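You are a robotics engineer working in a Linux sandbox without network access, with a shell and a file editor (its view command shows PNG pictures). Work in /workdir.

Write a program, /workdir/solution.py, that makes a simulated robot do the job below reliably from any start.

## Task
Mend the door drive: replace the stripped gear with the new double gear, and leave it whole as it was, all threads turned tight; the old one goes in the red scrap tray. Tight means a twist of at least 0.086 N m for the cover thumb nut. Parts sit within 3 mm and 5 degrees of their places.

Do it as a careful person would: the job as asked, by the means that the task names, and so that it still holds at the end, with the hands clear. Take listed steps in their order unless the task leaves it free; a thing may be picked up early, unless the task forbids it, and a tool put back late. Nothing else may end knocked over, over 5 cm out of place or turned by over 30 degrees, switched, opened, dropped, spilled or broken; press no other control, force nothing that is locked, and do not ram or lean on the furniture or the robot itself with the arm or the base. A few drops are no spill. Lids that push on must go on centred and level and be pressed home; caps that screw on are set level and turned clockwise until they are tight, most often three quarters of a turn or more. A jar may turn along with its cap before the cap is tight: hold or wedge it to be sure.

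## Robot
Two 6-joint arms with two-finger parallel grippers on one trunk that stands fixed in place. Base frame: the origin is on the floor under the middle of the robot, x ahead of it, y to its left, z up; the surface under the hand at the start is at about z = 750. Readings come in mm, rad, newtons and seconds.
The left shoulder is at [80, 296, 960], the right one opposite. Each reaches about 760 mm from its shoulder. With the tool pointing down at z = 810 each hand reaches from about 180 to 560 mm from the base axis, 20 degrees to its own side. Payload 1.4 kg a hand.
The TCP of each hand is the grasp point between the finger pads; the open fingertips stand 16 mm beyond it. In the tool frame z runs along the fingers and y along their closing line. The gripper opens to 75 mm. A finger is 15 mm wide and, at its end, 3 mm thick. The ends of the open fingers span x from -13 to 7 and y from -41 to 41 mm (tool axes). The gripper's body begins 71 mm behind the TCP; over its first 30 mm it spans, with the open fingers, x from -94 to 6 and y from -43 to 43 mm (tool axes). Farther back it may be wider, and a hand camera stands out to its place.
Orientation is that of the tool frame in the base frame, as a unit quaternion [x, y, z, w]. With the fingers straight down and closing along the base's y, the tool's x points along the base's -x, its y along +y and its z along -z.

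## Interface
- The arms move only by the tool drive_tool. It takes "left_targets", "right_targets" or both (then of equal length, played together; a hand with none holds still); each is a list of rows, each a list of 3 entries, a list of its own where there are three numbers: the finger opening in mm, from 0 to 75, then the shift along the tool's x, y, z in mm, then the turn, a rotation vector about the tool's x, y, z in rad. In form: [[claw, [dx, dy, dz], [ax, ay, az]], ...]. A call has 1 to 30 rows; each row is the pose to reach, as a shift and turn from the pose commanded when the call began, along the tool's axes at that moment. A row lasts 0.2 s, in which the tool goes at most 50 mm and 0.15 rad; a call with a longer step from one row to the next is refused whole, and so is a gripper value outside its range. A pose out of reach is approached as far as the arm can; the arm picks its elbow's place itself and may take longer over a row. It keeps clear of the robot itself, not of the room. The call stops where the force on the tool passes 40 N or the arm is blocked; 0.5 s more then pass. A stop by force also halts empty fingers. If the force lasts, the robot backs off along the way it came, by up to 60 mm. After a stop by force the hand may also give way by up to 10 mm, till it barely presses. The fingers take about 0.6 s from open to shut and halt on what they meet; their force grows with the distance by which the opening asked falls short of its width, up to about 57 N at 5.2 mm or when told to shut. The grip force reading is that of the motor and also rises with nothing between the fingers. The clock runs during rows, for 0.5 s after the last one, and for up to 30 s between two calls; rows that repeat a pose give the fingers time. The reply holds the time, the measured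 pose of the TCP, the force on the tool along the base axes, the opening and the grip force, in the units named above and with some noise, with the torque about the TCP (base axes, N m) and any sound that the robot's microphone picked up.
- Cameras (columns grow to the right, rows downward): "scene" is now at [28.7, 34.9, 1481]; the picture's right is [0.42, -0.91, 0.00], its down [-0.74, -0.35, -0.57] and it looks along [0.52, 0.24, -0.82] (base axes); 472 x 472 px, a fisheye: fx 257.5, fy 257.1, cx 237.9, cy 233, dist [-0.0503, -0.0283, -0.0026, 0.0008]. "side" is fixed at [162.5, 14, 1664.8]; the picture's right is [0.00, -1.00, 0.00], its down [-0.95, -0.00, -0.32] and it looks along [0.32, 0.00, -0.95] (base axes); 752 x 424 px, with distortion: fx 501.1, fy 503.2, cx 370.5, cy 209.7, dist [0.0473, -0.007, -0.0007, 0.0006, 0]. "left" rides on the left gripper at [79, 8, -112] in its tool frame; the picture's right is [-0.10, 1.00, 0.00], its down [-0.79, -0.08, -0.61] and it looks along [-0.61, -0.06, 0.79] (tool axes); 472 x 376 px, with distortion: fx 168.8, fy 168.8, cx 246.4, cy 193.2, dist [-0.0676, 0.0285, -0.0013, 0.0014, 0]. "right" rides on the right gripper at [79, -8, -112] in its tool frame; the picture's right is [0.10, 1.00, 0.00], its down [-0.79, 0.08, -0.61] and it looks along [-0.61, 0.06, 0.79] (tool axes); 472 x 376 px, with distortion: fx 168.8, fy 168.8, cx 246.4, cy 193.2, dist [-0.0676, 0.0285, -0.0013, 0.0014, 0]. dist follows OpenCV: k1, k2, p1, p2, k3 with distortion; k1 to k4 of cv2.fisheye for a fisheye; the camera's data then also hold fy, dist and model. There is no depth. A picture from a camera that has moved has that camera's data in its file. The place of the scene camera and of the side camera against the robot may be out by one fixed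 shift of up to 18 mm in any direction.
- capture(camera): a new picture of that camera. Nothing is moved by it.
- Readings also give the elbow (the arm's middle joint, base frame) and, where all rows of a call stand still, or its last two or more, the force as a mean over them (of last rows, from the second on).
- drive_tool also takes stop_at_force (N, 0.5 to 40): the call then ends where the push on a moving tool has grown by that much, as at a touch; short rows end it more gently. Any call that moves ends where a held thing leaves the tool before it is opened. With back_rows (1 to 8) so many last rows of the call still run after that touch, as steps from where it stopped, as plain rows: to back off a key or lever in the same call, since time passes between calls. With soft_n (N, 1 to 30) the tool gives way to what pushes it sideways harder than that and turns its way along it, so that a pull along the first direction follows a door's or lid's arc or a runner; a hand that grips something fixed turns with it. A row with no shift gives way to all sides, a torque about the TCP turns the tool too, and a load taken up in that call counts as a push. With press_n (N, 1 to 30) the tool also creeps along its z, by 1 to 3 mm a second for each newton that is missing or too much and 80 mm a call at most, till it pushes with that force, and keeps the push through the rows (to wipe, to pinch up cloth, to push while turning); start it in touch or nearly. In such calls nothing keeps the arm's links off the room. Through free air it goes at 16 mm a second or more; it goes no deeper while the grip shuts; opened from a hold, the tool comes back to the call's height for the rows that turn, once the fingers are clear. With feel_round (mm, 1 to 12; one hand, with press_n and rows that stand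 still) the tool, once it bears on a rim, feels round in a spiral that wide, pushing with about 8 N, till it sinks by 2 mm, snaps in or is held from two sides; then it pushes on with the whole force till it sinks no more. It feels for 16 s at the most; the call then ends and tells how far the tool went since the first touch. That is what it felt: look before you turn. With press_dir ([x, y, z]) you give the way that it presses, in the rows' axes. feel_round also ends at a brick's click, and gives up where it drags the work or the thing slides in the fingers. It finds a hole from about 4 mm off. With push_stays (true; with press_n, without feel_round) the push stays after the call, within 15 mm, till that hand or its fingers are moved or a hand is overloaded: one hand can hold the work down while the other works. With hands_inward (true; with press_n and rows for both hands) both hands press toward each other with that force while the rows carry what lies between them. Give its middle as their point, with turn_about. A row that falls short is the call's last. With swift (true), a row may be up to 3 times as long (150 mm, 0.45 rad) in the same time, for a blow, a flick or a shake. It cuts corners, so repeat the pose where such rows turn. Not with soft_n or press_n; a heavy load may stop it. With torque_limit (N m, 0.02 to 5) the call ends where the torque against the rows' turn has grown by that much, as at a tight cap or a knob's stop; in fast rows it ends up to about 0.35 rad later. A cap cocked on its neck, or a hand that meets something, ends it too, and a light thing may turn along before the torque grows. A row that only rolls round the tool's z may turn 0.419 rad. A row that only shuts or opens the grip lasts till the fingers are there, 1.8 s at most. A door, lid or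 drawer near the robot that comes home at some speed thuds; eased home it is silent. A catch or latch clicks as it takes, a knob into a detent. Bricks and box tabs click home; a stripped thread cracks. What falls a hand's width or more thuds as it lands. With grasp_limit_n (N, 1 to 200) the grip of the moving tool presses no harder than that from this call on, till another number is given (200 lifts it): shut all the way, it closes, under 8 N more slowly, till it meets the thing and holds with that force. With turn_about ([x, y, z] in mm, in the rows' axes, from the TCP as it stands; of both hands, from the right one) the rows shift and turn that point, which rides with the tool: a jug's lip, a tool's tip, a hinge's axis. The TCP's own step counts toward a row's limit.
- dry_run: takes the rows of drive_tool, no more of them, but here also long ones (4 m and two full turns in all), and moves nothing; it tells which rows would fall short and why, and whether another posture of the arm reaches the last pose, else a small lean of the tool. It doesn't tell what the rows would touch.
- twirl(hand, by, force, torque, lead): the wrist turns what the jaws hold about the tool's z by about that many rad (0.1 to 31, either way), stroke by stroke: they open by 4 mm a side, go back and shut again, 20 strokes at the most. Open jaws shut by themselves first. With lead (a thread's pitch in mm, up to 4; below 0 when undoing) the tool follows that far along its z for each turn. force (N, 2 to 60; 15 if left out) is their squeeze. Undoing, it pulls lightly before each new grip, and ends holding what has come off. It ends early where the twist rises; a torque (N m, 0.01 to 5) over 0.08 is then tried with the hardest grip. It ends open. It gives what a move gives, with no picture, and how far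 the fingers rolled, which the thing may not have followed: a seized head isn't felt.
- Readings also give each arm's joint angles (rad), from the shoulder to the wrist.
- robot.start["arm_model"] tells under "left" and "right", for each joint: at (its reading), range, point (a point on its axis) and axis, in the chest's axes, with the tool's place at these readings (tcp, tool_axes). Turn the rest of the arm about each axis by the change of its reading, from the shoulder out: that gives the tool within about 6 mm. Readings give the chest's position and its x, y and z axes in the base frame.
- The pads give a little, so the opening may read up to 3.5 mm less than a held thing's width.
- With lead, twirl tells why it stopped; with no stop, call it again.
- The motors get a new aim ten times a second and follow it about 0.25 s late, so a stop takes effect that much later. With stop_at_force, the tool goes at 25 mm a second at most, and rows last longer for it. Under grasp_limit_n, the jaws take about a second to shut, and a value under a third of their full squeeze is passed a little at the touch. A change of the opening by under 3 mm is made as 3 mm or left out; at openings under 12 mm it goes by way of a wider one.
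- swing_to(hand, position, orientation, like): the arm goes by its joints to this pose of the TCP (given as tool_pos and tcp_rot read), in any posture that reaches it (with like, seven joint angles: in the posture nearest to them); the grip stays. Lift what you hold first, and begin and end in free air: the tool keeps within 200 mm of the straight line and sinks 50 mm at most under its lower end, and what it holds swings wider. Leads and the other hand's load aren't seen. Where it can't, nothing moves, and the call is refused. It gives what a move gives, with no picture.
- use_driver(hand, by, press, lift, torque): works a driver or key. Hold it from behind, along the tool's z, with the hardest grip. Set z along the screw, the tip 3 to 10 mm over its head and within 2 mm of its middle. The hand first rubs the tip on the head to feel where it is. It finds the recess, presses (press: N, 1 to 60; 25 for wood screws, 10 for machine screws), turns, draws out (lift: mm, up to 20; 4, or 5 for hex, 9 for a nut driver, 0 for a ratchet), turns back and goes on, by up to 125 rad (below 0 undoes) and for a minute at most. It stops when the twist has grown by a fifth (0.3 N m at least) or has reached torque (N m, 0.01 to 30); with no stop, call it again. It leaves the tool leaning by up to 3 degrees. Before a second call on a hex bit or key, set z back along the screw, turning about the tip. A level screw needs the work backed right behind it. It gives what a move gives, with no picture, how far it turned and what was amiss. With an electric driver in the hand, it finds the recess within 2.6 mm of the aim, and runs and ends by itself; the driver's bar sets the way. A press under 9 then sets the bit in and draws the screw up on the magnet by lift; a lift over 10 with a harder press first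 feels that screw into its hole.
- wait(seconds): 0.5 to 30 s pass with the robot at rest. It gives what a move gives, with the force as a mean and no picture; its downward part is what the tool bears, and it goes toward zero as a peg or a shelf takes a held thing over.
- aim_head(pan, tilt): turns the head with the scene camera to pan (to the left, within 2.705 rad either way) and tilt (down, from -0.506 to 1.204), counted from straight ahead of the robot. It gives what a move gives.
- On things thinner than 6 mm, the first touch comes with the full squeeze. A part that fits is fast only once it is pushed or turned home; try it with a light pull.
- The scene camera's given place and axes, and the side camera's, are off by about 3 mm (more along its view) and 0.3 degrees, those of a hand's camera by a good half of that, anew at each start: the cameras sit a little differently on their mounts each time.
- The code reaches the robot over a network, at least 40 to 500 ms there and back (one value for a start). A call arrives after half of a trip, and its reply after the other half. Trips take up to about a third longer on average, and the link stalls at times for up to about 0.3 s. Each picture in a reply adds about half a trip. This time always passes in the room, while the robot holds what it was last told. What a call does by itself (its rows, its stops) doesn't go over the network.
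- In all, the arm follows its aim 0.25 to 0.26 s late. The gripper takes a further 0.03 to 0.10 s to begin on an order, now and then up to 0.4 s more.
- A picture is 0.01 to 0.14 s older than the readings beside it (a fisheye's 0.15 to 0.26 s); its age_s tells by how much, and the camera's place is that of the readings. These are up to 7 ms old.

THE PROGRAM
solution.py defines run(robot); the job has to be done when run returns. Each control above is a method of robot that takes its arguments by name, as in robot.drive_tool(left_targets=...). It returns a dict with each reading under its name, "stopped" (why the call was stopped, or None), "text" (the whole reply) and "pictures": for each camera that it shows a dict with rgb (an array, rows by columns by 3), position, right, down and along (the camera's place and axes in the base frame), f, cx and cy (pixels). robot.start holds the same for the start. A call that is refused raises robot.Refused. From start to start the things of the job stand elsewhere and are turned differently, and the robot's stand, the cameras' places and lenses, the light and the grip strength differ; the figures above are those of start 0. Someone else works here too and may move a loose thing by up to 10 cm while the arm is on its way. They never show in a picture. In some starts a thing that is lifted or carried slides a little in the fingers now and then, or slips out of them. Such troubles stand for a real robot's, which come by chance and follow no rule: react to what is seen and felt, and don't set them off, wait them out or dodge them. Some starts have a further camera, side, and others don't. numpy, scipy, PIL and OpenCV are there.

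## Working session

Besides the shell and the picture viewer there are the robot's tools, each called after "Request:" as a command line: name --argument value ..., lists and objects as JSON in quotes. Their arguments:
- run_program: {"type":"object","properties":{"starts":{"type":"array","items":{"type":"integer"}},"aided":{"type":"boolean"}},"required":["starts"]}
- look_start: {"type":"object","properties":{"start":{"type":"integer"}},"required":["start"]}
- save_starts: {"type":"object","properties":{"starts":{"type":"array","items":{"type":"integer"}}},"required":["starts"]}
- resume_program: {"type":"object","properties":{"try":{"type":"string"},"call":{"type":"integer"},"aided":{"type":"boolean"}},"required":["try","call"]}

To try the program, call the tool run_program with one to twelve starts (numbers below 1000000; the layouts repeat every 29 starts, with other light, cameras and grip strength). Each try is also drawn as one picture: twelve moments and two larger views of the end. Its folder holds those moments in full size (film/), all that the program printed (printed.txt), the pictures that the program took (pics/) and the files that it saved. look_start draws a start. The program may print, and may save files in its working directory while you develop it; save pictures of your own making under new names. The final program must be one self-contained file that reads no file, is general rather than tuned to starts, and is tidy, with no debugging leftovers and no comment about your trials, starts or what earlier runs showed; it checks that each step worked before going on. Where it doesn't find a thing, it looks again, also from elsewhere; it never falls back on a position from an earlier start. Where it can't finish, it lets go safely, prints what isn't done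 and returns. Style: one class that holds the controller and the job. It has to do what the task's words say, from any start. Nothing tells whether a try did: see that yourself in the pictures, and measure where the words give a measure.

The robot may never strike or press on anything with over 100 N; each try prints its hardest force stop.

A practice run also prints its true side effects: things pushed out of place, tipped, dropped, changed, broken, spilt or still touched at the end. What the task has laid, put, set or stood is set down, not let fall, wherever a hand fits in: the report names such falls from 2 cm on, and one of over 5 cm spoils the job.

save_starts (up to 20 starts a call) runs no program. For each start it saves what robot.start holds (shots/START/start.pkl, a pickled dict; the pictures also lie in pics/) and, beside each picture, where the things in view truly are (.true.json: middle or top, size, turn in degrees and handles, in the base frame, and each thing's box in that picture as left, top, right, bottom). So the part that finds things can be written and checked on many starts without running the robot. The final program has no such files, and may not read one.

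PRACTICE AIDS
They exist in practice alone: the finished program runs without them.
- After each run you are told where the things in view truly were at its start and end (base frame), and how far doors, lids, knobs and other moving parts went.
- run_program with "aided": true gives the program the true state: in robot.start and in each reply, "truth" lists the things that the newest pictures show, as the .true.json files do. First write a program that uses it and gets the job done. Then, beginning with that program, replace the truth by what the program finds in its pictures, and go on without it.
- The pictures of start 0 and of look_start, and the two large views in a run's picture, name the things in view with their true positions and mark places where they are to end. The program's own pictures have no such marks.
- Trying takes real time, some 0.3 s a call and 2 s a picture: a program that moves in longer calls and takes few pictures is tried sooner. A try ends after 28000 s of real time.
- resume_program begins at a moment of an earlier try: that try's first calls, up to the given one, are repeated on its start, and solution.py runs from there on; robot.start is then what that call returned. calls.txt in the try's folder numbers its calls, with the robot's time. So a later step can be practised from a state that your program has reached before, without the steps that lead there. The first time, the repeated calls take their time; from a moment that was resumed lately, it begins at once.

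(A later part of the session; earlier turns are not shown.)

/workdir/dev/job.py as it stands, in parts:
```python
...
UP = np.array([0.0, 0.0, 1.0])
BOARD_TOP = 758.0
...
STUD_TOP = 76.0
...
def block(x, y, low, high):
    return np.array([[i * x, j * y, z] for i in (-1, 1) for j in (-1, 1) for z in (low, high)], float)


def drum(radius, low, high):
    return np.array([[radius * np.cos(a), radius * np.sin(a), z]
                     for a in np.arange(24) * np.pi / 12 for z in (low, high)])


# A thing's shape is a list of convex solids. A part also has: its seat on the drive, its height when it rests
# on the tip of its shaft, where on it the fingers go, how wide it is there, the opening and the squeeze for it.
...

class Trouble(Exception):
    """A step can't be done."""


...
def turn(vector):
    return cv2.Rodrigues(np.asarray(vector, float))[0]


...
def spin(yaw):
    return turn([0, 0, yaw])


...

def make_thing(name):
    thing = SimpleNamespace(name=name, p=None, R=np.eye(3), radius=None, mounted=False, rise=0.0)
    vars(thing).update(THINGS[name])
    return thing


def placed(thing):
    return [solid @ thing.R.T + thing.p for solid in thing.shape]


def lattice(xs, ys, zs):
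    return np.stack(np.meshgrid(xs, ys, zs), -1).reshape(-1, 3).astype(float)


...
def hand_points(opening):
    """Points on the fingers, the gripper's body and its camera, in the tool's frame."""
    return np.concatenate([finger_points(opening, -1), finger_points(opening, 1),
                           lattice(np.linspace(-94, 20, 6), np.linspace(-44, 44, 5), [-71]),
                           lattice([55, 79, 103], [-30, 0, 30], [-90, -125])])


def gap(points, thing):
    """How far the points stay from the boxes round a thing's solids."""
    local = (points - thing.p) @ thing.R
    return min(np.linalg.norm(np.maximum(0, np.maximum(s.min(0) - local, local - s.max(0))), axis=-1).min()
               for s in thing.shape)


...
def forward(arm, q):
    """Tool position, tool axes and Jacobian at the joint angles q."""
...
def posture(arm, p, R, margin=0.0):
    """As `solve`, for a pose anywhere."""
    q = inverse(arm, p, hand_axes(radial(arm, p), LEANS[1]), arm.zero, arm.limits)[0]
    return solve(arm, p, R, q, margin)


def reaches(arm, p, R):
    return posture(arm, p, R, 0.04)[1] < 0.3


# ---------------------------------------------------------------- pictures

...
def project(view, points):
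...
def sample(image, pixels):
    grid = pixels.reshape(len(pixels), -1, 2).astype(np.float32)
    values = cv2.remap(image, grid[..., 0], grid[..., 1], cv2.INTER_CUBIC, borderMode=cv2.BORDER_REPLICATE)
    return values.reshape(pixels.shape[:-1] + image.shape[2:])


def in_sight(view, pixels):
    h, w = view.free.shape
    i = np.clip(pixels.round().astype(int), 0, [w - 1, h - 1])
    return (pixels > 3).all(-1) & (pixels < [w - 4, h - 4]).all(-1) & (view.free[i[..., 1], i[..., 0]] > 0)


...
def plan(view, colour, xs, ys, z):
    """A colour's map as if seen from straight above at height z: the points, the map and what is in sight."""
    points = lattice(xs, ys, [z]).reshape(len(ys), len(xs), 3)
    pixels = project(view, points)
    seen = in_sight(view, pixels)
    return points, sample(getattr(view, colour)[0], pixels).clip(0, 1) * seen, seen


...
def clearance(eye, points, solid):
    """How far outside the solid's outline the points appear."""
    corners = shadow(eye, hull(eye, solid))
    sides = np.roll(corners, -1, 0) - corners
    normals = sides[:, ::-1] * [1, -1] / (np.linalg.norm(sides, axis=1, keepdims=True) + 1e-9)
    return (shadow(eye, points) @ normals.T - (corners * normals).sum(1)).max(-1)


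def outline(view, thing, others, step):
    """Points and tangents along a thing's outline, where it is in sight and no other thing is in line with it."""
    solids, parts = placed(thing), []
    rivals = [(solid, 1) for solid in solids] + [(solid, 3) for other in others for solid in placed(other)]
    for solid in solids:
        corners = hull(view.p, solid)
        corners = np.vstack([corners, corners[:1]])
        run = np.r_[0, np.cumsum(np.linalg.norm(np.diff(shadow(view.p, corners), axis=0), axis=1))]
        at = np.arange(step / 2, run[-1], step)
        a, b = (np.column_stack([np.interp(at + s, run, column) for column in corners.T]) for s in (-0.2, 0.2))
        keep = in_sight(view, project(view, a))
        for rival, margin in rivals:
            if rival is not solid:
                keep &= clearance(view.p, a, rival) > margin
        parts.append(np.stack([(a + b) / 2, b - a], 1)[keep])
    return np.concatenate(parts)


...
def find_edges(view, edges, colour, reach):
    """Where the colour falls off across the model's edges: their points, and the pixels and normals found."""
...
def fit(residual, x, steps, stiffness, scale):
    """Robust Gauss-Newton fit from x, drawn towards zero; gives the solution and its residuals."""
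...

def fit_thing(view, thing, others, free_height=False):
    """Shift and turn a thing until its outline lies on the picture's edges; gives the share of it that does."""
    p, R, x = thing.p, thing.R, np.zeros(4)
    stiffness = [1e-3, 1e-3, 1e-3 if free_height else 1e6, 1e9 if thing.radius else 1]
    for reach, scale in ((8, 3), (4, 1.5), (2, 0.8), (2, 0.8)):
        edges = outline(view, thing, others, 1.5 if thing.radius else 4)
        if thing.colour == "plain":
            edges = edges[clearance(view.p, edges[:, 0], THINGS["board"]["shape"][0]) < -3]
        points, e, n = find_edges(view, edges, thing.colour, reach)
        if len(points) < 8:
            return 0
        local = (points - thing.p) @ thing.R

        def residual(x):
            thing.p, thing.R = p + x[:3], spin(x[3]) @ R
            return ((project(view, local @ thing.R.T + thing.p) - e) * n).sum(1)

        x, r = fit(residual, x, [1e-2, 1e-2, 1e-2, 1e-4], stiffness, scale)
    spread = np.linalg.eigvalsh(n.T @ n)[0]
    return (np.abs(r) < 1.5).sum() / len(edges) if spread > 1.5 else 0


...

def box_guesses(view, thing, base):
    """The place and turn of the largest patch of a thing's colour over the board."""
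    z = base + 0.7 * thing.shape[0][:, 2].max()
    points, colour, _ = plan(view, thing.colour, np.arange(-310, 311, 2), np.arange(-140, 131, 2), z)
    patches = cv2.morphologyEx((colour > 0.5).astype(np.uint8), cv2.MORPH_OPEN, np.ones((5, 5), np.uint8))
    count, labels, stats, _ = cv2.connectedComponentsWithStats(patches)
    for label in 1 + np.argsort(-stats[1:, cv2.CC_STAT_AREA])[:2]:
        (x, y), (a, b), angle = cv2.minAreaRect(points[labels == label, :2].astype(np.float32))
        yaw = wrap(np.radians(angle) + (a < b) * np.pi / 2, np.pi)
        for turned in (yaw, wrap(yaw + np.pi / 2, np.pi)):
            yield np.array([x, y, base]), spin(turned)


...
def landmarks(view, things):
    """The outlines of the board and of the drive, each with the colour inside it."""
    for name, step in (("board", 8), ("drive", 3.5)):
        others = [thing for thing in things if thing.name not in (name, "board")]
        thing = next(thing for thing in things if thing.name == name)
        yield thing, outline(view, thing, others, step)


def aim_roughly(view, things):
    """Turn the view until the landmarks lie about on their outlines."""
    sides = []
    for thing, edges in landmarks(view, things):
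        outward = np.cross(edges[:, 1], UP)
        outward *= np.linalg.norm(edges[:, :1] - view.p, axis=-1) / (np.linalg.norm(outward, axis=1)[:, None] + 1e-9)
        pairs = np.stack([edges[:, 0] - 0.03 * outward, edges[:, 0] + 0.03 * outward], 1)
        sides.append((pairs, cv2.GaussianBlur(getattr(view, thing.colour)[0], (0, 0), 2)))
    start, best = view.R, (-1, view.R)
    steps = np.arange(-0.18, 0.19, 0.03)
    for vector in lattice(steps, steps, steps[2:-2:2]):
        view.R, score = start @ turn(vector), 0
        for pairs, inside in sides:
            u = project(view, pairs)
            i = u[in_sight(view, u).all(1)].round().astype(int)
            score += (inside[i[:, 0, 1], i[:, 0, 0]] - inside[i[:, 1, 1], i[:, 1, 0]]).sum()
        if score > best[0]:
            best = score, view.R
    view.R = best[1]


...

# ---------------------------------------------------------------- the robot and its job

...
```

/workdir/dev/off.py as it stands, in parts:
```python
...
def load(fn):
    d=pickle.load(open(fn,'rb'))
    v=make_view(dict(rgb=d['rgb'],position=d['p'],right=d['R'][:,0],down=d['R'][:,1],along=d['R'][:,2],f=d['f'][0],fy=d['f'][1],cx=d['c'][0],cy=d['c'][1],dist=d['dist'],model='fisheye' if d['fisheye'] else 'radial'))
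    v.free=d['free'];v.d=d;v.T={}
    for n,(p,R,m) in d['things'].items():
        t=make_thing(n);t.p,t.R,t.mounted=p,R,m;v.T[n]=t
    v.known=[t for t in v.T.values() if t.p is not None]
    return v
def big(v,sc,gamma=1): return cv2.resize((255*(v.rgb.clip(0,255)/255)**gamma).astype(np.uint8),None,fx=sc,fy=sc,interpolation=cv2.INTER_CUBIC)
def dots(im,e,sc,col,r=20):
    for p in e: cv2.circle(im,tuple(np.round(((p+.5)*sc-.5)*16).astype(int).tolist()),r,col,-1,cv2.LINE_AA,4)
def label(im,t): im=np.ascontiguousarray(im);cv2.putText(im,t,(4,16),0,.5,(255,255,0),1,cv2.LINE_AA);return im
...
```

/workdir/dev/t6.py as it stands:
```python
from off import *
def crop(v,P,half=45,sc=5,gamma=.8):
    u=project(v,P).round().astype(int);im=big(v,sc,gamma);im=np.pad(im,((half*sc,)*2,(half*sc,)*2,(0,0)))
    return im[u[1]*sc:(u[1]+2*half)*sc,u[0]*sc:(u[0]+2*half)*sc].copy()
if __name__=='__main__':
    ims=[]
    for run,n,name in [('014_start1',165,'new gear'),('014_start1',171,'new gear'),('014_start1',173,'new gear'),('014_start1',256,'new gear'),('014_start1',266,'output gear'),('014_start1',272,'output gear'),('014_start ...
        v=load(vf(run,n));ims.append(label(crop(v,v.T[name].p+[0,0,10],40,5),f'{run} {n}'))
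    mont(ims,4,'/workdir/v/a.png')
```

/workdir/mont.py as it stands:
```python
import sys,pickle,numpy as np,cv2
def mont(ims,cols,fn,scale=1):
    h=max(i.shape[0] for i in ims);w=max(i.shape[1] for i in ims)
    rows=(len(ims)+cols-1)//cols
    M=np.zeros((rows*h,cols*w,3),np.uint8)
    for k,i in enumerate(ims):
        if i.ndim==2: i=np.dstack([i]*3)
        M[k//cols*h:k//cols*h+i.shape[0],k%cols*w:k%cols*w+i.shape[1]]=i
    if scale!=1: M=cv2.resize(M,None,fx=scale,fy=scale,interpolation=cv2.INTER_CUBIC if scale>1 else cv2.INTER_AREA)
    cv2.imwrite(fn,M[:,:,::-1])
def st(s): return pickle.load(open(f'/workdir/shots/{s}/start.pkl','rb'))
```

```bash
cd /workdir; cat > dev/t17.py <<'E'
from off import *
np.set_printoptions(precision=1,suppress=True,linewidth=200)
for run in sorted(glob.glob('/workdir/runs/014_*')):
    M=pickle.load(open(f'{run}/moves.pkl','rb'));S=pickle.load(open(f'{run}/state_1.pkl','rb'));arm=S['left']
    o=''
    for i,m in enumerate(M):
        if m[3]=='move' and i and (M[i-1][3]=='turn_nut' or M[i-2][3]=='turn_nut' and M[i-1][3]=='move'):
            dz=forward(arm,m[7])[0][2]-forward(arm,m[4])[0][2];lag=forward(arm,m[6][-1])[0][2]-forward(arm,m[7])[0][2]
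            o+=' %s%.1f/%.0f/%.0f'%('+' if M[i-1][3]=='move' else '',dz,lag,m[8][2])
    print(run[18:],o)
E
cd dev; python t17.py
```

```text
start0  1.1/14/-5 0.8/14/-7 1.2/14/-7 0.8/14/-6 0.6/14/-6 0.7/14/-5 0.8/14/-7 1.0/14/-5 1.1/14/-6 6.7/8/-0 +6.7/10/-2
start1  0.8/13/-8 0.7/13/-8 1.0/13/-7 0.8/13/-7 1.2/13/-6 0.9/13/-6 1.0/13/-8 1.0/13/-6 0.7/13/-7 4.8/9/-2 +6.0/10/-2
start10  1.6/13/-4 1.6/13/-6 1.6/13/-4 1.5/13/-6 1.9/13/-5 1.3/13/-4 1.7/13/-5 1.3/13/-6 1.5/13/-6 7.2/8/-1 +6.1/11/-2
start13  1.3/13/-6 1.5/13/-6 0.7/9/-4 1.4/13/-4 1.0/10/-6 0.8/9/-3 1.1/11/-5 1.3/8/-6 1.4/10/-4 7.9/1/-2 +7.6/-4/0
start16  0.9/7/-5 0.3/7/-5 1.2/8/-3 0.7/5/-3 0.7/5/-4 0.7/5/-4 0.8/7/-5 1.0/7/-5 0.7/5/-4 0.5/6/-5 4.8/5/-1 +6.4/7/-2
start18  0.8/14/-4 0.4/15/-7 0.5/15/-6 0.7/14/-5 0.5/15/-7 0.5/15/-6 0.9/14/-6 0.5/15/-6 0.5/15/-7 0.5/15/-5 3.7/11/-3 +3.7/13/-2 6.5/9/-2 +7.9/9/-1
start22  1.0/14/-5 1.1/14/-8 1.3/14/-5 1.3/14/-6 1.3/14/-5 1.4/14/-6 1.2/14/-5 1.2/14/-4 1.2/14/-4 3.0/12/-3 +6.4/11/-2
start26  0.3/1/-1 1.2/15/-3 1.1/15/-0 0.6/10/-3 1.1/10/-3 0.3/1/-3 0.5/1/-2 0.5/1/-2 0.7/10/-3 0.4/10/-2 0.8/10/-4 3.7/-2/1 +4.0/9/-2
start28  0.8/14/-5 0.9/14/-6 1.1/14/-4 1.0/14/-6 0.8/14/-4 1.1/14/-7 0.9/14/-5 0.7/14/-7 0.7/14/-7 7.1/8/-1 +7.8/9/-2
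start3  1.3/14/-6 1.5/14/-7 1.8/14/-5 1.5/14/-6 1.3/14/-6 1.5/14/-5 1.1/14/-6 1.5/14/-8 1.7/14/-6 1.5/14/-5 5.5/10/-1 +7.1/10/-3
start5  0.7/10/-4 0.9/12/-6 0.4/12/-5 1.0/10/-3 0.7/12/-5 1.3/12/-4 1.5/13/-5 0.7/9/-4 0.8/8/-3 6.9/4/-1 +10.1/-7/0
start9  0.9/14/-6 1.2/14/-4 0.9/14/-3 1.1/14/-6 0.7/14/-7 1.1/14/-5 1.2/14/-5 0.8/14/-7 0.7/14/-5 3.5/11/-3 +10.1/7/-2
```

```bash
cd /workdir/dev; python - <<'E'
from off import *
last=None
for run in sorted(glob.glob('/workdir/runs/01[1-4]_*')):
  last={}
  for fn in sorted(glob.glob(run+'/views/*')):
    d=pickle.load(open(fn,'rb'))
    for n,(P,y,t) in d['truth'].items():
        if n in last and d.get('held')!=n and last[n][2]!=n and np.linalg.norm(P-last[n][0])>12 and abs(P[2])<2 and abs(last[n][0][2])<2: print(run[14:],fn.split('/')[-1],n,last[n][0],last[n][1],'->',P,y,'held',d.get('held'),'prev',last[n][3])
        last[n]=(P,y,d.get('held'),fn.split('/')[-1])
E
```

```text
Traceback (most recent call last):
  File "<stdin>", line 7, in <module>
ValueError: too many values to unpack (expected 3)
```

```bash
cd /workdir/dev; python - <<'E'
from off import *
last=None
for run in sorted(glob.glob('/workdir/runs/01[3-4]_*')):
  last={}
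  for fn in sorted(glob.glob(run+'/views/*')):
    d=pickle.load(open(fn,'rb'))
    if 'truth' not in d or not isinstance(d['truth'],dict): continue
    for n,T in d['truth'].items():
        P,y=T[:2]
        if n in last and d.get('held')!=n and last[n][2]!=n and np.linalg.norm(P-last[n][0])>12 and abs(P[2])<2 and abs(last[n][0][2])<2: print(run[14:],fn.split('/')[-1],n,last[n][0],last[n][1],'->',P,y,'held',d.get('held'),'prev',last[n][3])
        last[n]=(P,y,d.get('held'),fn.split('/')[-1])
E
grep -n "=====" /workdir/runs/014_start0/log.txt | head; grep SAVED /workdir/runs/014_start0/log.txt
```

```text
014_start0 0171_close_in.pkl output gear [-210.01   17.68    0.  ] 1.0 -> [-274.36   39.6     0.  ] 13.0 held None prev 0169_lay_aside.pkl
1:===== find the drive
6:===== take off the nut
54:===== take off the cover
72:===== take out the output gear
89:===== take out the stripped gear
104:===== fit the new gear
SAVED 0 at call 4
SAVED 1 at call 101
SAVED 2 at call 125
SAVED 3 at call 149
SAVED 4 at call 169
SAVED 5 at call 183
```

```bash
cd /workdir/dev; python - <<'E'
import re
s=open('job.py').read()
def rep(a,b,n=1):
    global s
    assert s.count(a)==n,(a,s.count(a))
    s=s.replace(a,b)
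def between(a,b,new):
    global s
    i=s.index(a);j=s.index(b,i)
    s=s[:i]+new+s[j:]

between('# A thing\'s shape is','class Trouble','''# A thing's shape is a list of convex solids; where pictures show less of the first one, `faces` holds that.
# A part also has: its seat on the drive, its height when it rests on the tip of its shaft, where on it the
# fingers go, how wide it is there, and the opening and the squeeze for it.
DOUBLE_GEAR = dict(shape=[drum(21.2, 0, 5), drum(7.5, 5, 12), drum(6, 12, 25)], faces=[drum(21.2, 3, 5)], radius=21,
                   seat=(-25, 0, 36), perch=62.0, grip=20, width=11.7, claw=32, squeeze=57)
THINGS = {
    "board": dict(shape=[block(300, 128, -0.01, 0)], colour="green"),
    "drive": dict(shape=[block(85.8, 42, 0, 8.7), block(68, 27, 8, 32), block(63.5, 22.5, 32, 35.3)]),
    "works": dict(shape=[drum(8, 36, 48) - [51, 0, 0], drum(2, 36, 62) - [25, 0, 0], drum(3, 36, 77),
                         drum(8, 36, 48) + [24, 0, 0], block(10, 10, 8, 32) - [45, 33, 0]], seat=(0, 0, 0)),
    "tray": dict(shape=[block(48, 43, 0, 18)], colour="red"),
    "cover": dict(shape=[block(68, 27, 0, 34)], colour="blue",
                  seat=(0, 0, 33), perch=44.5, grip=19, width=54, claw=75, squeeze=20),
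    "nut": dict(shape=[drum(8.9, 0, 13)], faces=[drum(8.9, 12.9, 13)], radius=9, shades=("light", "dark"),
                seat=(0, 0, 67), perch=STUD_TOP, grip=10, width=16.7, claw=38, squeeze=30),
    "output gear": dict(shape=[drum(18.9, 0, 5), drum(6, 5, 18)], faces=[drum(18.9, 3, 5)], radius=19, shades=("dark",),
                        seat=(0, 0, 43), perch=STUD_TOP, grip=14, width=12, claw=32, squeeze=57),
    "old gear": dict(DOUBLE_GEAR, shades=("tan",)),
    "new gear": dict(DOUBLE_GEAR, shades=("light",)),
}
# The robot's own base and shoulders, from the point under its middle at the board's height.
BODY = [block(160, 400, -BOARD_TOP, 105), block(50, 50, 105, 280) + [80, 296, 0], block(50, 50, 105, 280) + [80, -296, 0]]


''')
between('def make_thing','def lattice','''def make_thing(name):
    thing = SimpleNamespace(name=name, p=None, R=np.eye(3), faces=THINGS[name]["shape"], colour="plain", radius=0,
                            mounted=False, rise=0.0)
    vars(thing).update(THINGS[name])
    return thing


def placed(thing, solids=None):
    return [solid @ thing.R.T + thing.p for solid in solids or thing.shape]


''')
between('def reaches','# ---------------------------------------------------------------- pictures','''def off_body(arm, q):
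    """How far the hand stays from the robot's own body at the readings q."""
    p, R, _ = forward(arm, q)
    return gap(hand_points(75) @ R.T + p, arm.body)


def reaches(arm, p, R):
    q, miss = posture(arm, p, R, 0.04)
    return miss < 0.3 and off_body(arm, q) > 3


''')
rep('''    solids, parts = placed(thing), []
    rivals = [(solid, 1) for solid in solids] + [(solid, 3) for other in others for solid in placed(other)]
''','''    solids, parts = placed(thing, thing.faces), []
    rivals = [(solid, 1) for solid in solids + placed(thing)[len(solids):]]
    rivals += [(solid, 3) for other in others for solid in placed(other)]
''')
between('def fit_thing','def box_guesses','''def fit_thing(view, thing, others, firmness=0.1):
    """Shift and turn a thing until its outline lies on the picture's edges; gives the share of it that does.

    From near by, the outline's size also tells the height; `firmness` draws that towards the height it had.
    """
    p, R, x = thing.p, thing.R, np.zeros(4)
    near, step = np.linalg.norm(view.p - p) < 230, 1.5 if thing.radius else 4
    for reach, scale in ((8, 3), (4, 1.5), (2, 0.8), (2, 0.6)):
        edges = outline(view, thing, others, step)
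        if thing.colour == "plain":
            edges = edges[clearance(view.p, edges[:, 0], THINGS["board"]["shape"][0]) < -3]
        points, e, n = find_edges(view, edges, thing.colour, reach)
        if len(points) < 8:
            return 0
        local = (points - thing.p) @ thing.R

        def residual(x):
            thing.p, thing.R = p + x[:3], spin(x[3]) @ R
            return ((project(view, local @ thing.R.T + thing.p) - e) * n).sum(1)

        stiffness = [1e-3, 1e-3, firmness if near and reach < 8 else 1e6, 1e9 if thing.radius else 1]
        x, r = fit(residual, x, [1e-2, 1e-2, 1e-2, 1e-4], stiffness, scale)
    good = n[np.abs(r) < 1.2]
    return len(good) / max(len(edges), 2.8 * thing.radius / step) if np.linalg.eigvalsh(good.T @ good)[0] > 1.5 else 0


def shade(view, thing):
    """How a round thing looks beside the board: tan, light or dark."""
    top, colours = thing.faces[0][:, 2].max(), []
    for radius in (0.7 * thing.radius, thing.radius + 6):
        pixels = project(view, drum(radius, top, top) + thing.p)
        pixels = pixels[in_sight(view, pixels)]
        if not len(pixels):
            return None
        colours.append(np.median(sample(view.log, pixels), 0))
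    red, green, blue = colours[0] - colours[1]
    return "tan" if red - blue > 0.4 else "light" if green > -0.1 else "dark"


def round_guesses(view, thing, others):
    """Places on the board where a patch of a round thing's size lies."""
    step, top = 2.0, thing.faces[0][:, 2].max()
    points, plain, seen = plan(view, "plain", np.arange(-330, 331, step), np.arange(-160, 161, step), top)
    seen &= clearance(view.p, points, THINGS["board"]["shape"][0]) < -3
    for solid in (solid for other in others for solid in placed(other)):
        seen &= clearance(view.p, points, solid) > 2
    reach = np.arange(-40, 41, step)
    away = np.hypot(*np.meshgrid(reach, reach))
    zones = away < 0.8 * thing.radius, (away > thing.radius + 3) & (away < thing.radius + 11)

    def mean(image, zone):
        count = cv2.filter2D(seen.astype(float), -1, zone.astype(float))
        return cv2.filter2D(image * seen.astype(float), -1, zone.astype(float)) / np.maximum(count, 0.4 * zone.sum())

    score = (mean(plain, zones[0]) + mean(1 - plain, zones[1]) - 1) * (np.abs(points[..., :2]) < [296, 124]).all(-1)
    for _ in range(8):
        best = np.unravel_index(score.argmax(), score.shape)
        if score[best] < 0.35:
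            break
        yield points[best] * [1, 1, 0], thing.R
        score[np.linalg.norm(points - points[best], axis=-1) < 2 * thing.radius] = 0


''')
between('def aim_roughly','# ---------------------------------------------------------------- the robot and its job','''def rough_turn(view, things):
    """The turn of the view that brings the landmarks about onto their outlines."""
    sides = []
    for thing, edges in landmarks(view, things):
        outward = np.cross(edges[:, 1], UP)
        outward *= np.linalg.norm(edges[:, :1] - view.p, axis=-1) / (np.linalg.norm(outward, axis=1)[:, None] + 1e-9)
        pairs = np.stack([edges[:, 0] - 0.03 * outward, edges[:, 0] + 0.03 * outward], 1)
        sides.append((pairs, cv2.GaussianBlur(getattr(view, thing.colour)[0], (0, 0), 2)))

    def score(vector):
        turned, total = SimpleNamespace(**dict(vars(view), R=turn(vector) @ view.R)), 0
        for pairs, inside in sides:
            u = project(turned, pairs)
            i = u[in_sight(view, u).all(1)].round().astype(int)
            total += (inside[i[:, 0, 1], i[:, 0, 0]] - inside[i[:, 1, 1], i[:, 1, 0]]).sum()
        return total

    steps = np.arange(-0.18, 0.19, 0.03)
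    return max(lattice(steps, steps, steps[2:-2:2]) @ view.R.T, key=score)


def fit_view(view, things, doubt, drive_play, first_turn=(0, 0, 0)):
    """Fit the view's pose, and the drive's on the board, to the landmarks.

    Gives the shares of all landmarks and of the drive's that agree.
    """
    drive = next(thing for thing in things if thing.name == "drive")
    p, R, centre, axes, x = view.p, view.R, drive.p, drive.R, np.r_[0.0, 0, 0, first_turn, 0, 0, 0]
    stiffness = np.r_[np.repeat([0.04, 2500], 3) / doubt ** 2, np.array([0.5, 0.5, 5e3]) / drive_play ** 2]
    view.R = turn(first_turn) @ R
    for reach, scale in ((12, 4), (7, 2), (4, 1), (2, 0.4), (2, 0.3)):
        marks = list(landmarks(view, things))
        found = [find_edges(view, edges, thing.colour, reach) for thing, edges in marks]
        if sum(len(points) for points, _, _ in found) < 25:
            return 0, 0
        (fixed, _, _), (points, _, _) = found
        e, n = (np.concatenate([part[i] for part in found]) for i in (1, 2))
        local = (points - drive.p) @ drive.R

        def residual(x):
            view.p, view.R = p + x[:3], turn(x[3:6]) @ R
            drive.p, drive.R = centre + [x[6], x[7], 0], spin(x[8]) @ axes
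            return ((project(view, np.vstack([fixed, local @ drive.R.T + drive.p])) - e) * n).sum(1)

        x, r = fit(residual, x, [1e-2] * 3 + [1e-4] * 3 + [1e-2, 1e-2, 1e-4], stiffness, scale)
    good = np.abs(r) < 0.7
    sought = [len(edges) for _, edges in marks]
    return good.sum() / sum(sought), good[len(fixed):].sum() / sought[1] if sought[1] > 15 else 1


def find_thing(view, thing, others, anywhere=True, firmness=0.1):
    """Find a loose thing on the board, first where it is thought to be; it stays there if it isn't found."""
    before = thing.p, thing.R

    def guesses():
        if before[0] is not None:
            yield before
        if anywhere:
            yield from round_guesses(view, thing, others) if thing.radius else box_guesses(view, thing, 0)

    for thing.p, thing.R in guesses():
        if (fit_thing(view, thing, others if thing.radius else [], firmness) > 0.65
                and (np.abs(thing.p) < [300, 128, 14]).all() and all(gap(thing.p, other) > 5 for other in others)
                and (not thing.radius or shade(view, thing) in thing.shades)):
            return True
    thing.p, thing.R = before
    return False


''')
open('job.py','w').write(s)
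E
cat > b1.py <<'E'
"""benchmark of find_thing"""
from off import *
import collections,time
D=pickle.load(open('ds.pkl','rb'));part=int(sys.argv[1]);out=[]
by=collections.defaultdict(list)
for e in D: by[e[0]].append(e)
for i,(fn,E) in enumerate(sorted(by.items())):
    if i%2!=part: continue
    v=load(fn)
    for _,kind,n,P,yaw,dist in E: v.T[n].p=P;v.T[n].R=spin(np.radians(yaw) if n=='cover' else 0)
    v.T['tray'].p=np.array([205,62,0.]);v.T['tray'].R=np.eye(3)
    for _,kind,n,P,yaw,dist in E:
        t=v.T[n];others=[o for o in v.T.values() if o.p is not None and o is not t and o.name!='board']
        vis=in_sight(v,project(v,drum(t.radius or 25,5,5)+P)).mean()
        R=t.R;t.p=None;t.R=np.eye(3);ok=find_thing(v,t,others);a=t.p
        t.p=P+[2,-2,0];t.R=R;ok2=find_thing(v,t,others,False);b=t.p
        out.append((fn,kind,n,dist,vis,ok,None if a is None else a-P,ok2,b-P));t.p=P;t.R=R
pickle.dump(out,open(f'b1_{part}.pkl','wb'))
E
export OMP_NUM_THREADS=1 OPENBLAS_NUM_THREADS=1; time (python b1.py 0 & python b1.py 1; wait)
cat > b1r.py <<'E'
import pickle,numpy as np,collections
np.set_printoptions(precision=1,suppress=True,linewidth=200)
O=pickle.load(open('b1_0.pkl','rb'))+pickle.load(open('b1_1.pkl','rb'))
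G=collections.defaultdict(list)
for o in O: G[o[2],'head' if o[1]=='head' else 'a<150' if o[3]<150 else 'b<230' if o[3]<230 else 'c<350' if o[3]<350 else 'far'].append(o)
for k in sorted(G):
    L=G[k];V=[o for o in L if o[4]>.45]
    good=[o for o in V if o[5] and np.linalg.norm(o[6][:2])<15];fp=[o for o in L if o[5] and np.linalg.norm(o[6][:2])>=15]
    loc=[o[8] for o in V if o[7]]
    print(k,'n',len(L),'vis',len(V),'any',len(good),'FP',len(fp),'local',len(loc),np.median(loc,0) if loc else '',np.std(loc,0) if loc else '')
E
python b1r.py
```

```text
('cover', 'b<230') n 78 vis 72 any 61 FP 0 local 71 [ 1.2 -1.6 -4.2] [4.2 1.1 2.2]
('cover', 'c<350') n 144 vis 107 any 52 FP 0 local 90 [-1.  -0.5 -0. ] [3.1 0.8 0. ]
('cover', 'far') n 100 vis 14 any 9 FP 0 local 14 [-2.2 -0.3  0. ] [1.6 0.7 0. ]
('cover', 'head') n 62 vis 62 any 62 FP 0 local 62 [ 0.1  2.4 -0. ] [2.9 1.7 0. ]
('new gear', 'a<150') n 3 vis 1 any 1 FP 0 local 1 [-2.1  3.3 -1.6] [0. 0. 0.]
('new gear', 'b<230') n 212 vis 123 any 121 FP 0 local 121 [-2.9  0.   0.9] [1.9 1.5 1.5]
('new gear', 'c<350') n 108 vis 78 any 77 FP 0 local 77 [-1.9 -0.1  0. ] [1.3 1.1 0. ]
('new gear', 'far') n 2 vis 1 any 1 FP 0 local 1 [-4.3 -3.1  0. ] [0. 0. 0.]
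('new gear', 'head') n 68 vis 68 any 58 FP 1 local 58 [-3.3  1.1  0. ] [3.4 2.4 0. ]
('nut', 'a<150') n 8 vis 2 any 2 FP 0 local 2 [-2.3 -1.8  2.2] [0.1 0.2 0.1]
('nut', 'b<230') n 249 vis 78 any 78 FP 7 local 78 [-3.6 -0.4  0.4] [1.9 1.5 1. ]
('nut', 'c<350') n 64 vis 32 any 31 FP 7 local 32 [-3.  -0.4 -0. ] [1.  1.6 0. ]
('nut', 'head') n 67 vis 67 any 56 FP 7 local 65 [-4.2 -0.1 -0. ] [3.  1.5 0. ]
('old gear', 'a<150') n 21 vis 9 any 9 FP 0 local 9 [-1.4 -0.3 -2.5] [1.7 0.3 2.2]
('old gear', 'b<230') n 102 vis 61 any 61 FP 0 local 61 [-3.4  0.6 -1.1] [2.  1.3 1.5]
('old gear', 'c<350') n 96 vis 76 any 76 FP 0 local 76 [-2.7  1.2 -0. ] [1.4 1.1 0. ]
('old gear', 'far') n 8 vis 5 any 4 FP 0 local 4 [-3.1  3.8 -0. ] [2.1 2.5 0. ]
('old gear', 'head') n 34 vis 34 any 34 FP 0 local 34 [-2.2  0.8 -0. ] [3.3 2.9 0. ]
('output gear', 'a<150') n 7 vis 0 any 0 FP 0 local 0  
('output gear', 'b<230') n 151 vis 102 any 101 FP 0 local 101 [-2.9  0.4  0.7] [1.8 1.2 1.2]
('output gear', 'c<350') n 54 vis 45 any 45 FP 0 local 45 [-3.1  0.6 -0. ] [1.3 1.5 0. ]
('output gear', 'head') n 34 vis 34 any 34 FP 0 local 34 [-5.1  1.9 -0. ] [3.3 1.7 0. ]
real	1m58.588s
user	3m26.027s
sys	0m22.242s
```

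```bash
cd /workdir/dev; cat > b1v.py <<'E'
from t6 import *
O=pickle.load(open('b1_0.pkl','rb'))+pickle.load(open('b1_1.pkl','rb'))
D={(e[0],e[2]):e[3] for e in pickle.load(open('ds.pkl','rb'))}
ims=[]
for o in O:
    if o[5] and np.linalg.norm(o[6][:2])>=15:
        P=D[o[0],o[2]]+o[6];print(o[0][18:],o[2],int(o[3]),'%.1f'%o[4],P);v=load(o[0]);ims.append(label(crop(v,P+[0,0,10],25,4),o[0][23:26]+o[2]))
for o in O:
    if o[2]=='new gear' and o[1]=='head' and not o[7]:
        P=D[o[0],o[2]];print('miss',o[0][18:],P);v=load(o[0]);ims.append(label(crop(v,P+[0,0,10],25,4),o[0][23:26]+'miss'))
while len(ims)%8: ims.append(ims[0]*0)
mont(ims,8,'/workdir/v/a.png')
E
python b1v.py
```

```text
start10/views/0228_close_in.pkl nut 252 0.0 [-218.09 -101.05   -0.  ]
start16/views/0121_head.pkl nut 892 1.0 [-98.06  93.04   0.  ]
start16/views/0163_head.pkl nut 892 1.0 [ 60.07 -40.13   0.  ]
start22/views/0117_head.pkl new gear 851 1.0 [ 85.67 106.81   0.  ]
start22/views/0181_close_in.pkl nut 243 0.3 [-216.87 -104.41    0.  ]
start22/views/0189_close_in.pkl nut 240 0.4 [-216.97 -104.95   -0.  ]
start22/views/0193_overlook.pkl nut 307 0.6 [-213.2  -110.65   -0.  ]
start28/views/0146_lay_aside.pkl nut 226 0.0 [-216.4  -100.51   -0.  ]
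start28/views/0301_close_in.pkl nut 203 0.0 [66.2 99.6  0. ]
start3/views/0311_close_in.pkl nut 225 0.3 [-215.88 -102.11   -0.  ]
start5/views/0321_close_in.pkl nut 194 0.0 [66.43 98.91  0.  ]
start0/views/0171_close_in.pkl nut 231 0.2 [-215.54 -100.42   -0.  ]
start0/views/0175_close_in.pkl nut 234 0.0 [-216.28 -100.78   -0.  ]
start1/views/0110_head.pkl nut 771 1.0 [-53.88  89.86   0.  ]
start10/views/0234_close_in.pkl nut 238 0.0 [-220.3   -98.21   -0.  ]
start10/views/0335_close_in.pkl nut 188 0.0 [ 98.89 -99.08   0.  ]
start13/views/0144_lay_aside.pkl nut 229 0.2 [-215.66 -102.61   -0.  ]
start16/views/0141_head.pkl nut 892 1.0 [ 58.9  -40.37   0.  ]
start16/views/0176_head.pkl nut 892 1.0 [ 59.3  -40.21   0.  ]
start16/views/0189_head.pkl nut 892 1.0 [ 58.89 -40.53   0.  ]
start16/views/0200_head.pkl nut 892 1.0 [ 60.09 -40.13   0.  ]
start3/views/0308_close_in.pkl nut 217 0.4 [-217.32 -100.85   -0.  ]
miss start16/views/0121_head.pkl [  3.96 115.8    0.  ]
miss start18/views/0137_head.pkl [  2.94 118.28   0.  ]
miss start18/views/0177_head.pkl [  2.19 119.12   0.  ]
miss start22/views/0093_head.pkl [-226.09   45.08    0.  ]
miss start22/views/0117_head.pkl [-226.06   45.85    0.  ]
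miss start22/views/0144_head.pkl [-226.06   46.04    0.  ]
miss start16/views/0096_head.pkl [  3.93 115.75   0.  ]
miss start16/views/0141_head.pkl [  3.95 116.1    0.  ]
miss start18/views/0108_head.pkl [  2.86 117.98   0.  ]
miss start18/views/0124_head.pkl [  2.87 118.02   0.  ]
```

View /workdir/v/a.png

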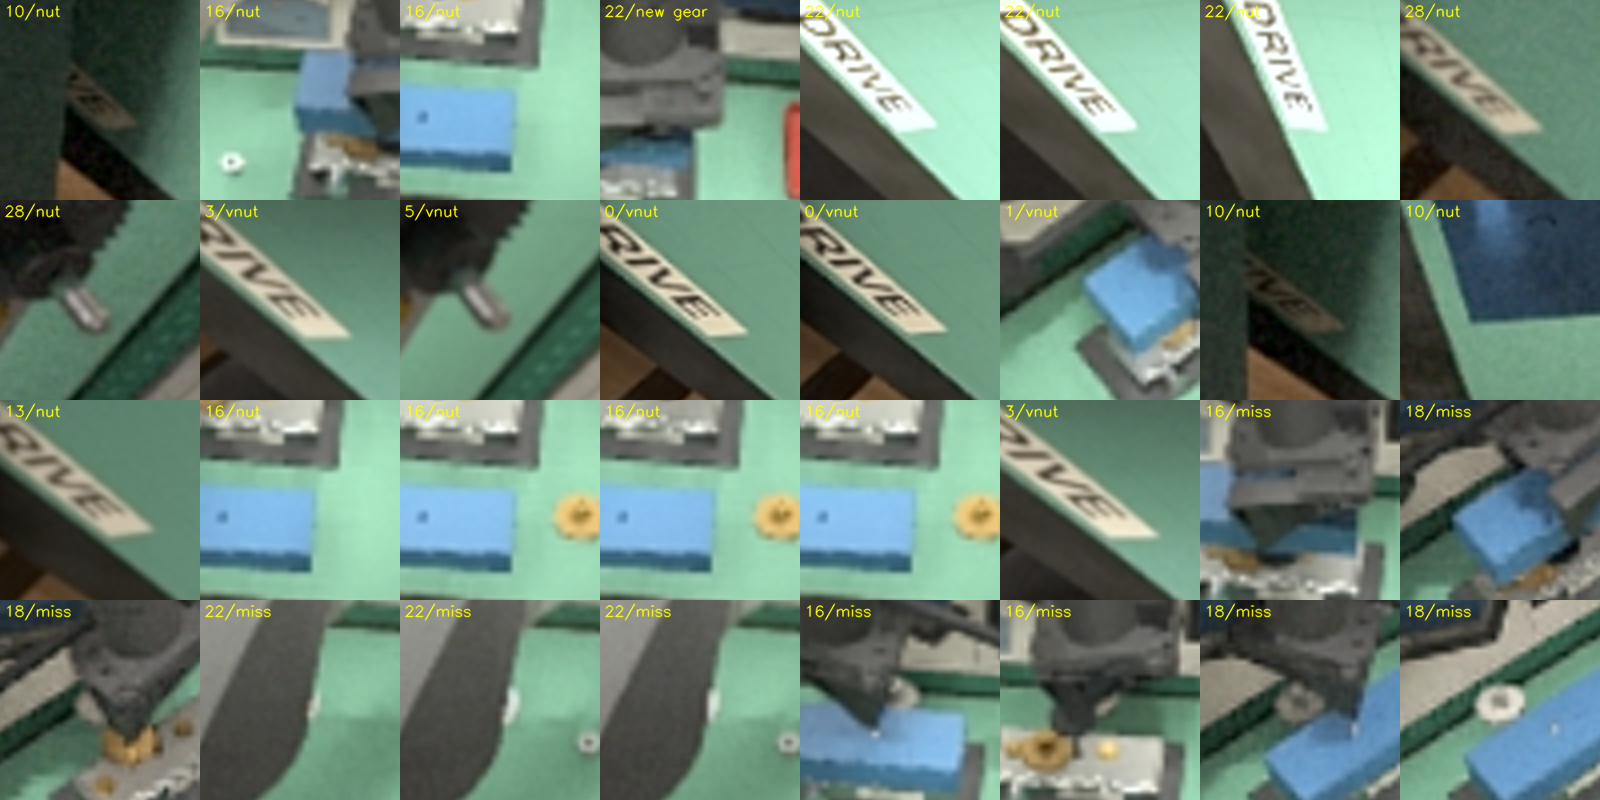

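```bash
cd /workdir/dev; cat > b2v.py <<'E'
from t6 import *
O=pickle.load(open('b1_0.pkl','rb'))+pickle.load(open('b1_1.pkl','rb'))
D={(e[0],e[2]):e for e in pickle.load(open('ds.pkl','rb'))}
ims=[]
L=[o for o in sorted(O,key=lambda o:o[0]) if o[2]=='cover' and o[1]!='head' and o[3]<290 and abs(load(o[0]).p[1]-D[o[0],'cover'][3][1])<30]
print(len(L))
for o in L[::max(1,len(L)//10)][:10]:
    e=D[o[0],o[2]];v=load(o[0]);t=v.T['cover'];t.p=e[3].copy();t.R=spin(np.radians(e[4]));sh=fit_thing(v,t,[])
    print(o[0][18:],int(o[3]),o[5],t.p-e[3],'%.2f'%sh)
    im=big(v,2,.7);E=outline(v,t,[],4);dots(im,project(v,E[:,0]),2,(255,0,0),14);pts,ee,n=find_edges(v,E,'blue',3);dots(im,ee,2,(255,255,0),14)
    ims.append(label(im[100:600,330:650].copy(),o[0][23:26]+o[0].split('/')[-1][:4]))
mont(ims,5,'/workdir/v/a.png')
E
python b2v.py
```

```text
90
start0/views/0121_lay_aside.pkl 177 True [ 0.7  -2.2  -4.35] 0.85
start1/views/0299_close_in.pkl 193 True [-0.23  0.48 -3.59] 0.84
start10/views/0124_lay_aside.pkl 174 True [ 1.18 -2.49 -6.46] 0.90
start10/views/0333_lay_aside.pkl 172 True [ 0.46 -4.82 -0.04] 0.95
start18/views/0186_lay_aside.pkl 288 False [-3.65  0.18 -0.  ] 1.00
start18/views/0531_close_in.pkl 192 True [ 0.19  0.19 -2.9 ] 0.88
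start28/views/0288_overlook.pkl 255 True [ 6.96 -1.42 -0.  ] 0.74
start5/views/0125_lay_aside.pkl 177 True [ 0.11 -2.54 -5.05] 0.84
start5/views/0325_overlook.pkl 263 True [5.55 0.4  0.  ] 0.77
start9/views/0352_close_in.pkl 184 True [ 1.5  -1.33 -4.16] 0.83
```

View /workdir/v/a.png

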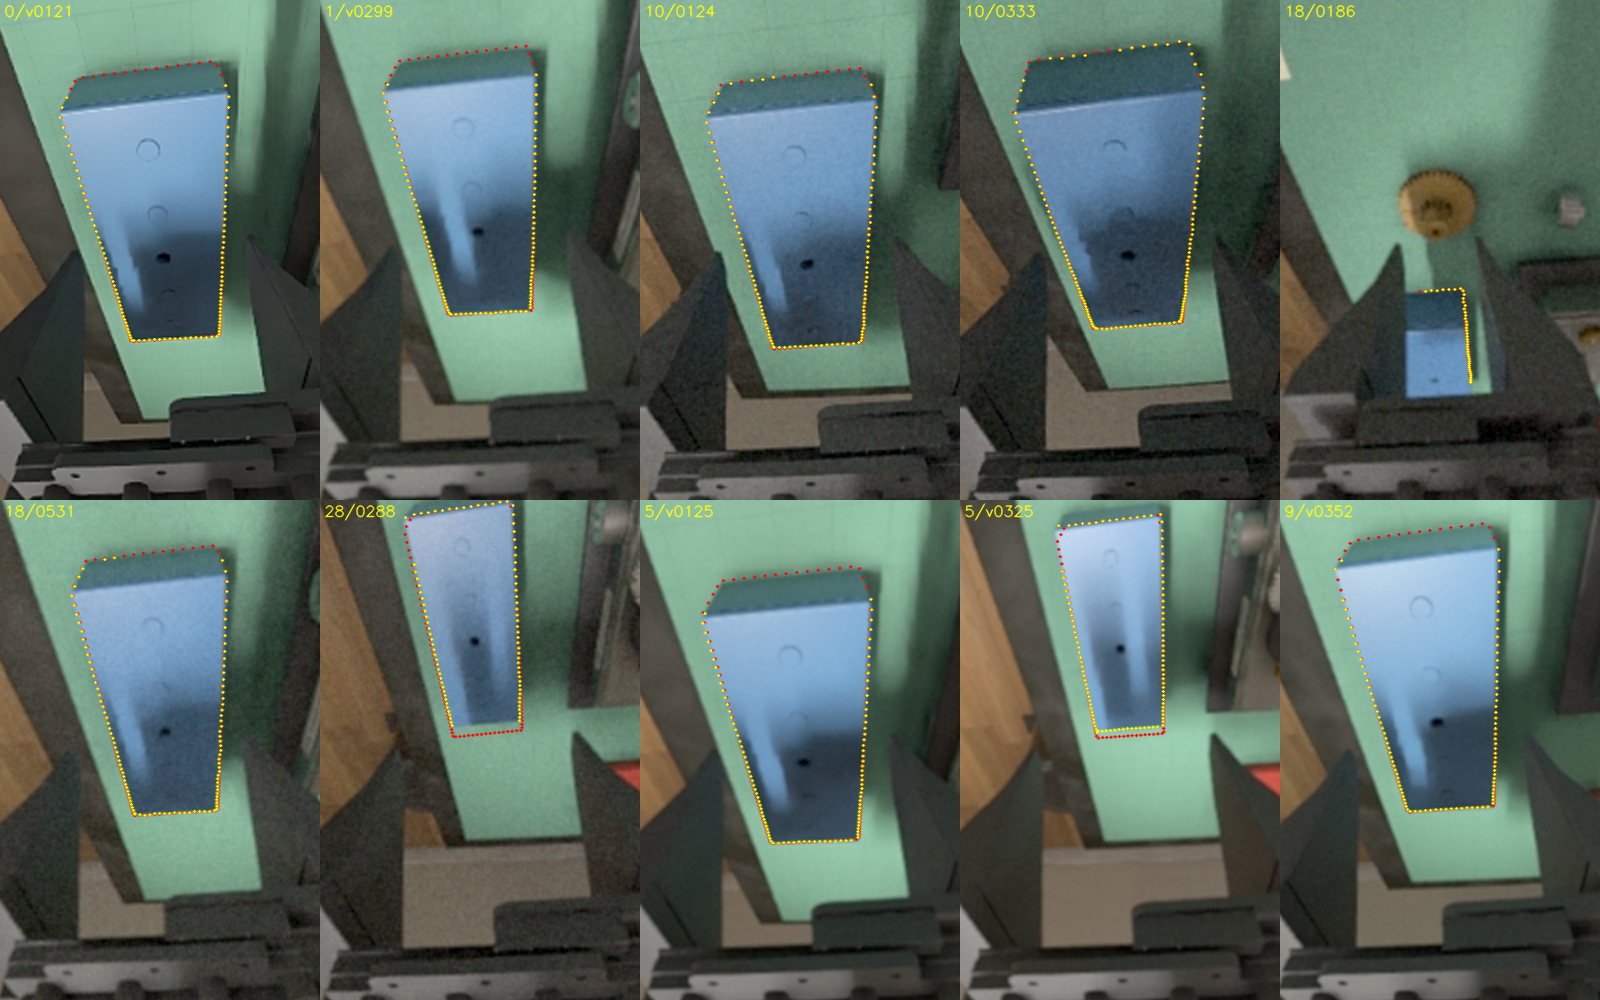

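```bash
cd /workdir/dev; cat > ed.py <<'E'
s=open('/workdir/dev/job.py').read()
def rep(a,b,n=1):
    global s
    assert s.count(a)==n,(a,s.count(a))
    s=s.replace(a,b)
def between(a,b,new):
    global s
    assert s.count(a)==1,(a,s.count(a))
    i=s.index(a);j=s.index(b,i)
    s=s[:i]+new+s[j:]
def done(): open('/workdir/dev/job.py','w').write(s)
E
python - <<'E'
from ed import *
rep('''shape=[block(68, 27, 0, 34)], colour="blue",''','''shape=[block(68, 27, 0, 34)], faces=[block(68, 27, 33.9, 34)], colour="blue",''')
rep('def fit_thing(view, thing, others, firmness=0.1):','def fit_thing(view, thing, others, firmness=0.1, least=25):')
rep('''draws that towards the height it had.
''','''draws that towards the height it had.
    A shorter stretch of outline in sight than `least` lowers the share.
''')
rep('''    return len(good) / max(len(edges), 2.8 * thing.radius / step) if np.linalg.eigvalsh(good.T @ good)[0] > 1.5 else 0
''','''    sought = max(len(edges), max(least, 2.8 * thing.radius) / step)
    return len(good) / sought if np.linalg.eigvalsh(good.T @ good)[0] > 1.5 else 0
''')
rep('''firmness) > 0.65
''','''firmness, 55 if anywhere else 25) > 0.65
''')
done()
E
export OMP_NUM_THREADS=1 OPENBLAS_NUM_THREADS=1; (python b1.py 0 & python b1.py 1; wait); python b1r.py | grep -E "cover|nut"
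```

```text
('cover', 'b<230') n 78 vis 72 any 68 FP 0 local 68 [-0.3 -1.7 -3.9] [3.2 1.1 2.1]
('cover', 'c<350') n 144 vis 107 any 31 FP 11 local 32 [-1.1 -0.5 -0. ] [1.7 0.6 0. ]
('cover', 'far') n 100 vis 14 any 1 FP 8 local 4 [-4.4 -0.9  0. ] [1.7 0.8 0. ]
('cover', 'head') n 62 vis 62 any 43 FP 0 local 42 [-3.9 -1.8  0. ] [3.3 1.2 0. ]
('nut', 'a<150') n 8 vis 2 any 2 FP 0 local 2 [-2.3 -1.8  2.2] [0.1 0.2 0.1]
('nut', 'b<230') n 249 vis 78 any 71 FP 0 local 78 [-3.6 -0.4  0.4] [1.9 1.5 1. ]
('nut', 'c<350') n 64 vis 32 any 27 FP 0 local 32 [-3.  -0.4 -0. ] [1.  1.6 0. ]
('nut', 'head') n 67 vis 67 any 57 FP 0 local 65 [-4.2 -0.1 -0. ] [3.  1.5 0. ]
```

```bash
cd /workdir/dev; python - <<'E'
from ed import *
rep('''    vars(thing).update(THINGS[name])
''','''    vars(thing).update(THINGS[name])
    thing.girth = cv2.arcLength(cv2.convexHull(thing.shape[0][:, :2].astype(np.float32)), True)
''')
rep('''def outline(view, thing, others, step):''','''def outline(view, thing, others, step, near=False):''')
rep('''    solids, parts = placed(thing, thing.faces), []
''','''    solids, parts = placed(thing, thing.faces if near else thing.shape[:len(thing.faces)]), []
''')
rep('edges = outline(view, thing, others, step)\n','edges = outline(view, thing, others, step, near)\n')
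rep('max(least, 2.8 * thing.radius) / step','max(least, 0.45 * thing.girth) / step')
rep('where pictures show less of the first one','where near pictures show less of the first one')
done()
E
export OMP_NUM_THREADS=1 OPENBLAS_NUM_THREADS=1; (python b1.py 0 & python b1.py 1; wait); python b1r.py
```

```text
('cover', 'b<230') n 78 vis 72 any 64 FP 0 local 69 [-0.3 -1.7 -3.9] [3.2 1.1 2.2]
('cover', 'c<350') n 144 vis 107 any 52 FP 0 local 87 [-1.  -0.5 -0. ] [3.1 0.8 0. ]
('cover', 'far') n 100 vis 14 any 9 FP 0 local 14 [-2.2 -0.3  0. ] [1.6 0.7 0. ]
('cover', 'head') n 62 vis 62 any 62 FP 0 local 62 [ 0.1  2.4 -0. ] [2.9 1.7 0. ]
('new gear', 'a<150') n 3 vis 1 any 1 FP 0 local 1 [-2.1  3.3 -1.6] [0. 0. 0.]
('new gear', 'b<230') n 212 vis 123 any 121 FP 0 local 121 [-2.9  0.   0.9] [1.9 1.5 1.5]
('new gear', 'c<350') n 108 vis 78 any 77 FP 0 local 77 [-1.   0.1 -0. ] [1.4 1.2 0. ]
('new gear', 'far') n 2 vis 1 any 1 FP 0 local 1 [0.6 2.7 0. ] [0. 0. 0.]
('new gear', 'head') n 68 vis 68 any 58 FP 1 local 58 [-2.8  1.9 -0. ] [3.6 2.8 0. ]
('nut', 'a<150') n 8 vis 2 any 2 FP 0 local 2 [-2.3 -1.8  2.2] [0.1 0.2 0.1]
('nut', 'b<230') n 249 vis 78 any 71 FP 0 local 77 [-3.6 -0.4  0.4] [1.9 1.5 1. ]
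('nut', 'c<350') n 64 vis 32 any 9 FP 0 local 15 [-1.8 -0.6 -0. ] [4.5 0.6 0. ]
('nut', 'head') n 67 vis 67 any 57 FP 0 local 64 [-3.4  2.8 -0. ] [3.2 1.6 0. ]
('old gear', 'a<150') n 21 vis 9 any 9 FP 0 local 9 [-1.4 -0.3 -2.5] [1.7 0.3 2.2]
('old gear', 'b<230') n 102 vis 61 any 61 FP 0 local 61 [-3.4  0.4 -1.1] [2.  1.4 1.5]
('old gear', 'c<350') n 96 vis 76 any 76 FP 0 local 76 [-0.1 -0.9 -0. ] [1.9 0.8 0. ]
('old gear', 'far') n 8 vis 5 any 4 FP 0 local 4 [-1.2  2.2 -0. ] [2.2 2.  0. ]
('old gear', 'head') n 34 vis 34 any 34 FP 0 local 34 [-2.5  1.1 -0. ] [3.3 3.  0. ]
('output gear', 'a<150') n 7 vis 0 any 0 FP 0 local 0  
('output gear', 'b<230') n 151 vis 102 any 101 FP 0 local 101 [-2.9  0.4  0.7] [1.8 1.2 1.2]
('output gear', 'c<350') n 54 vis 45 any 45 FP 0 local 45 [-1.4  1.3 -0. ] [1.7 1.3 0. ]
('output gear', 'head') n 34 vis 34 any 34 FP 0 local 34 [-4.9  3.  -0. ] [3.5 1.8 0. ]
```

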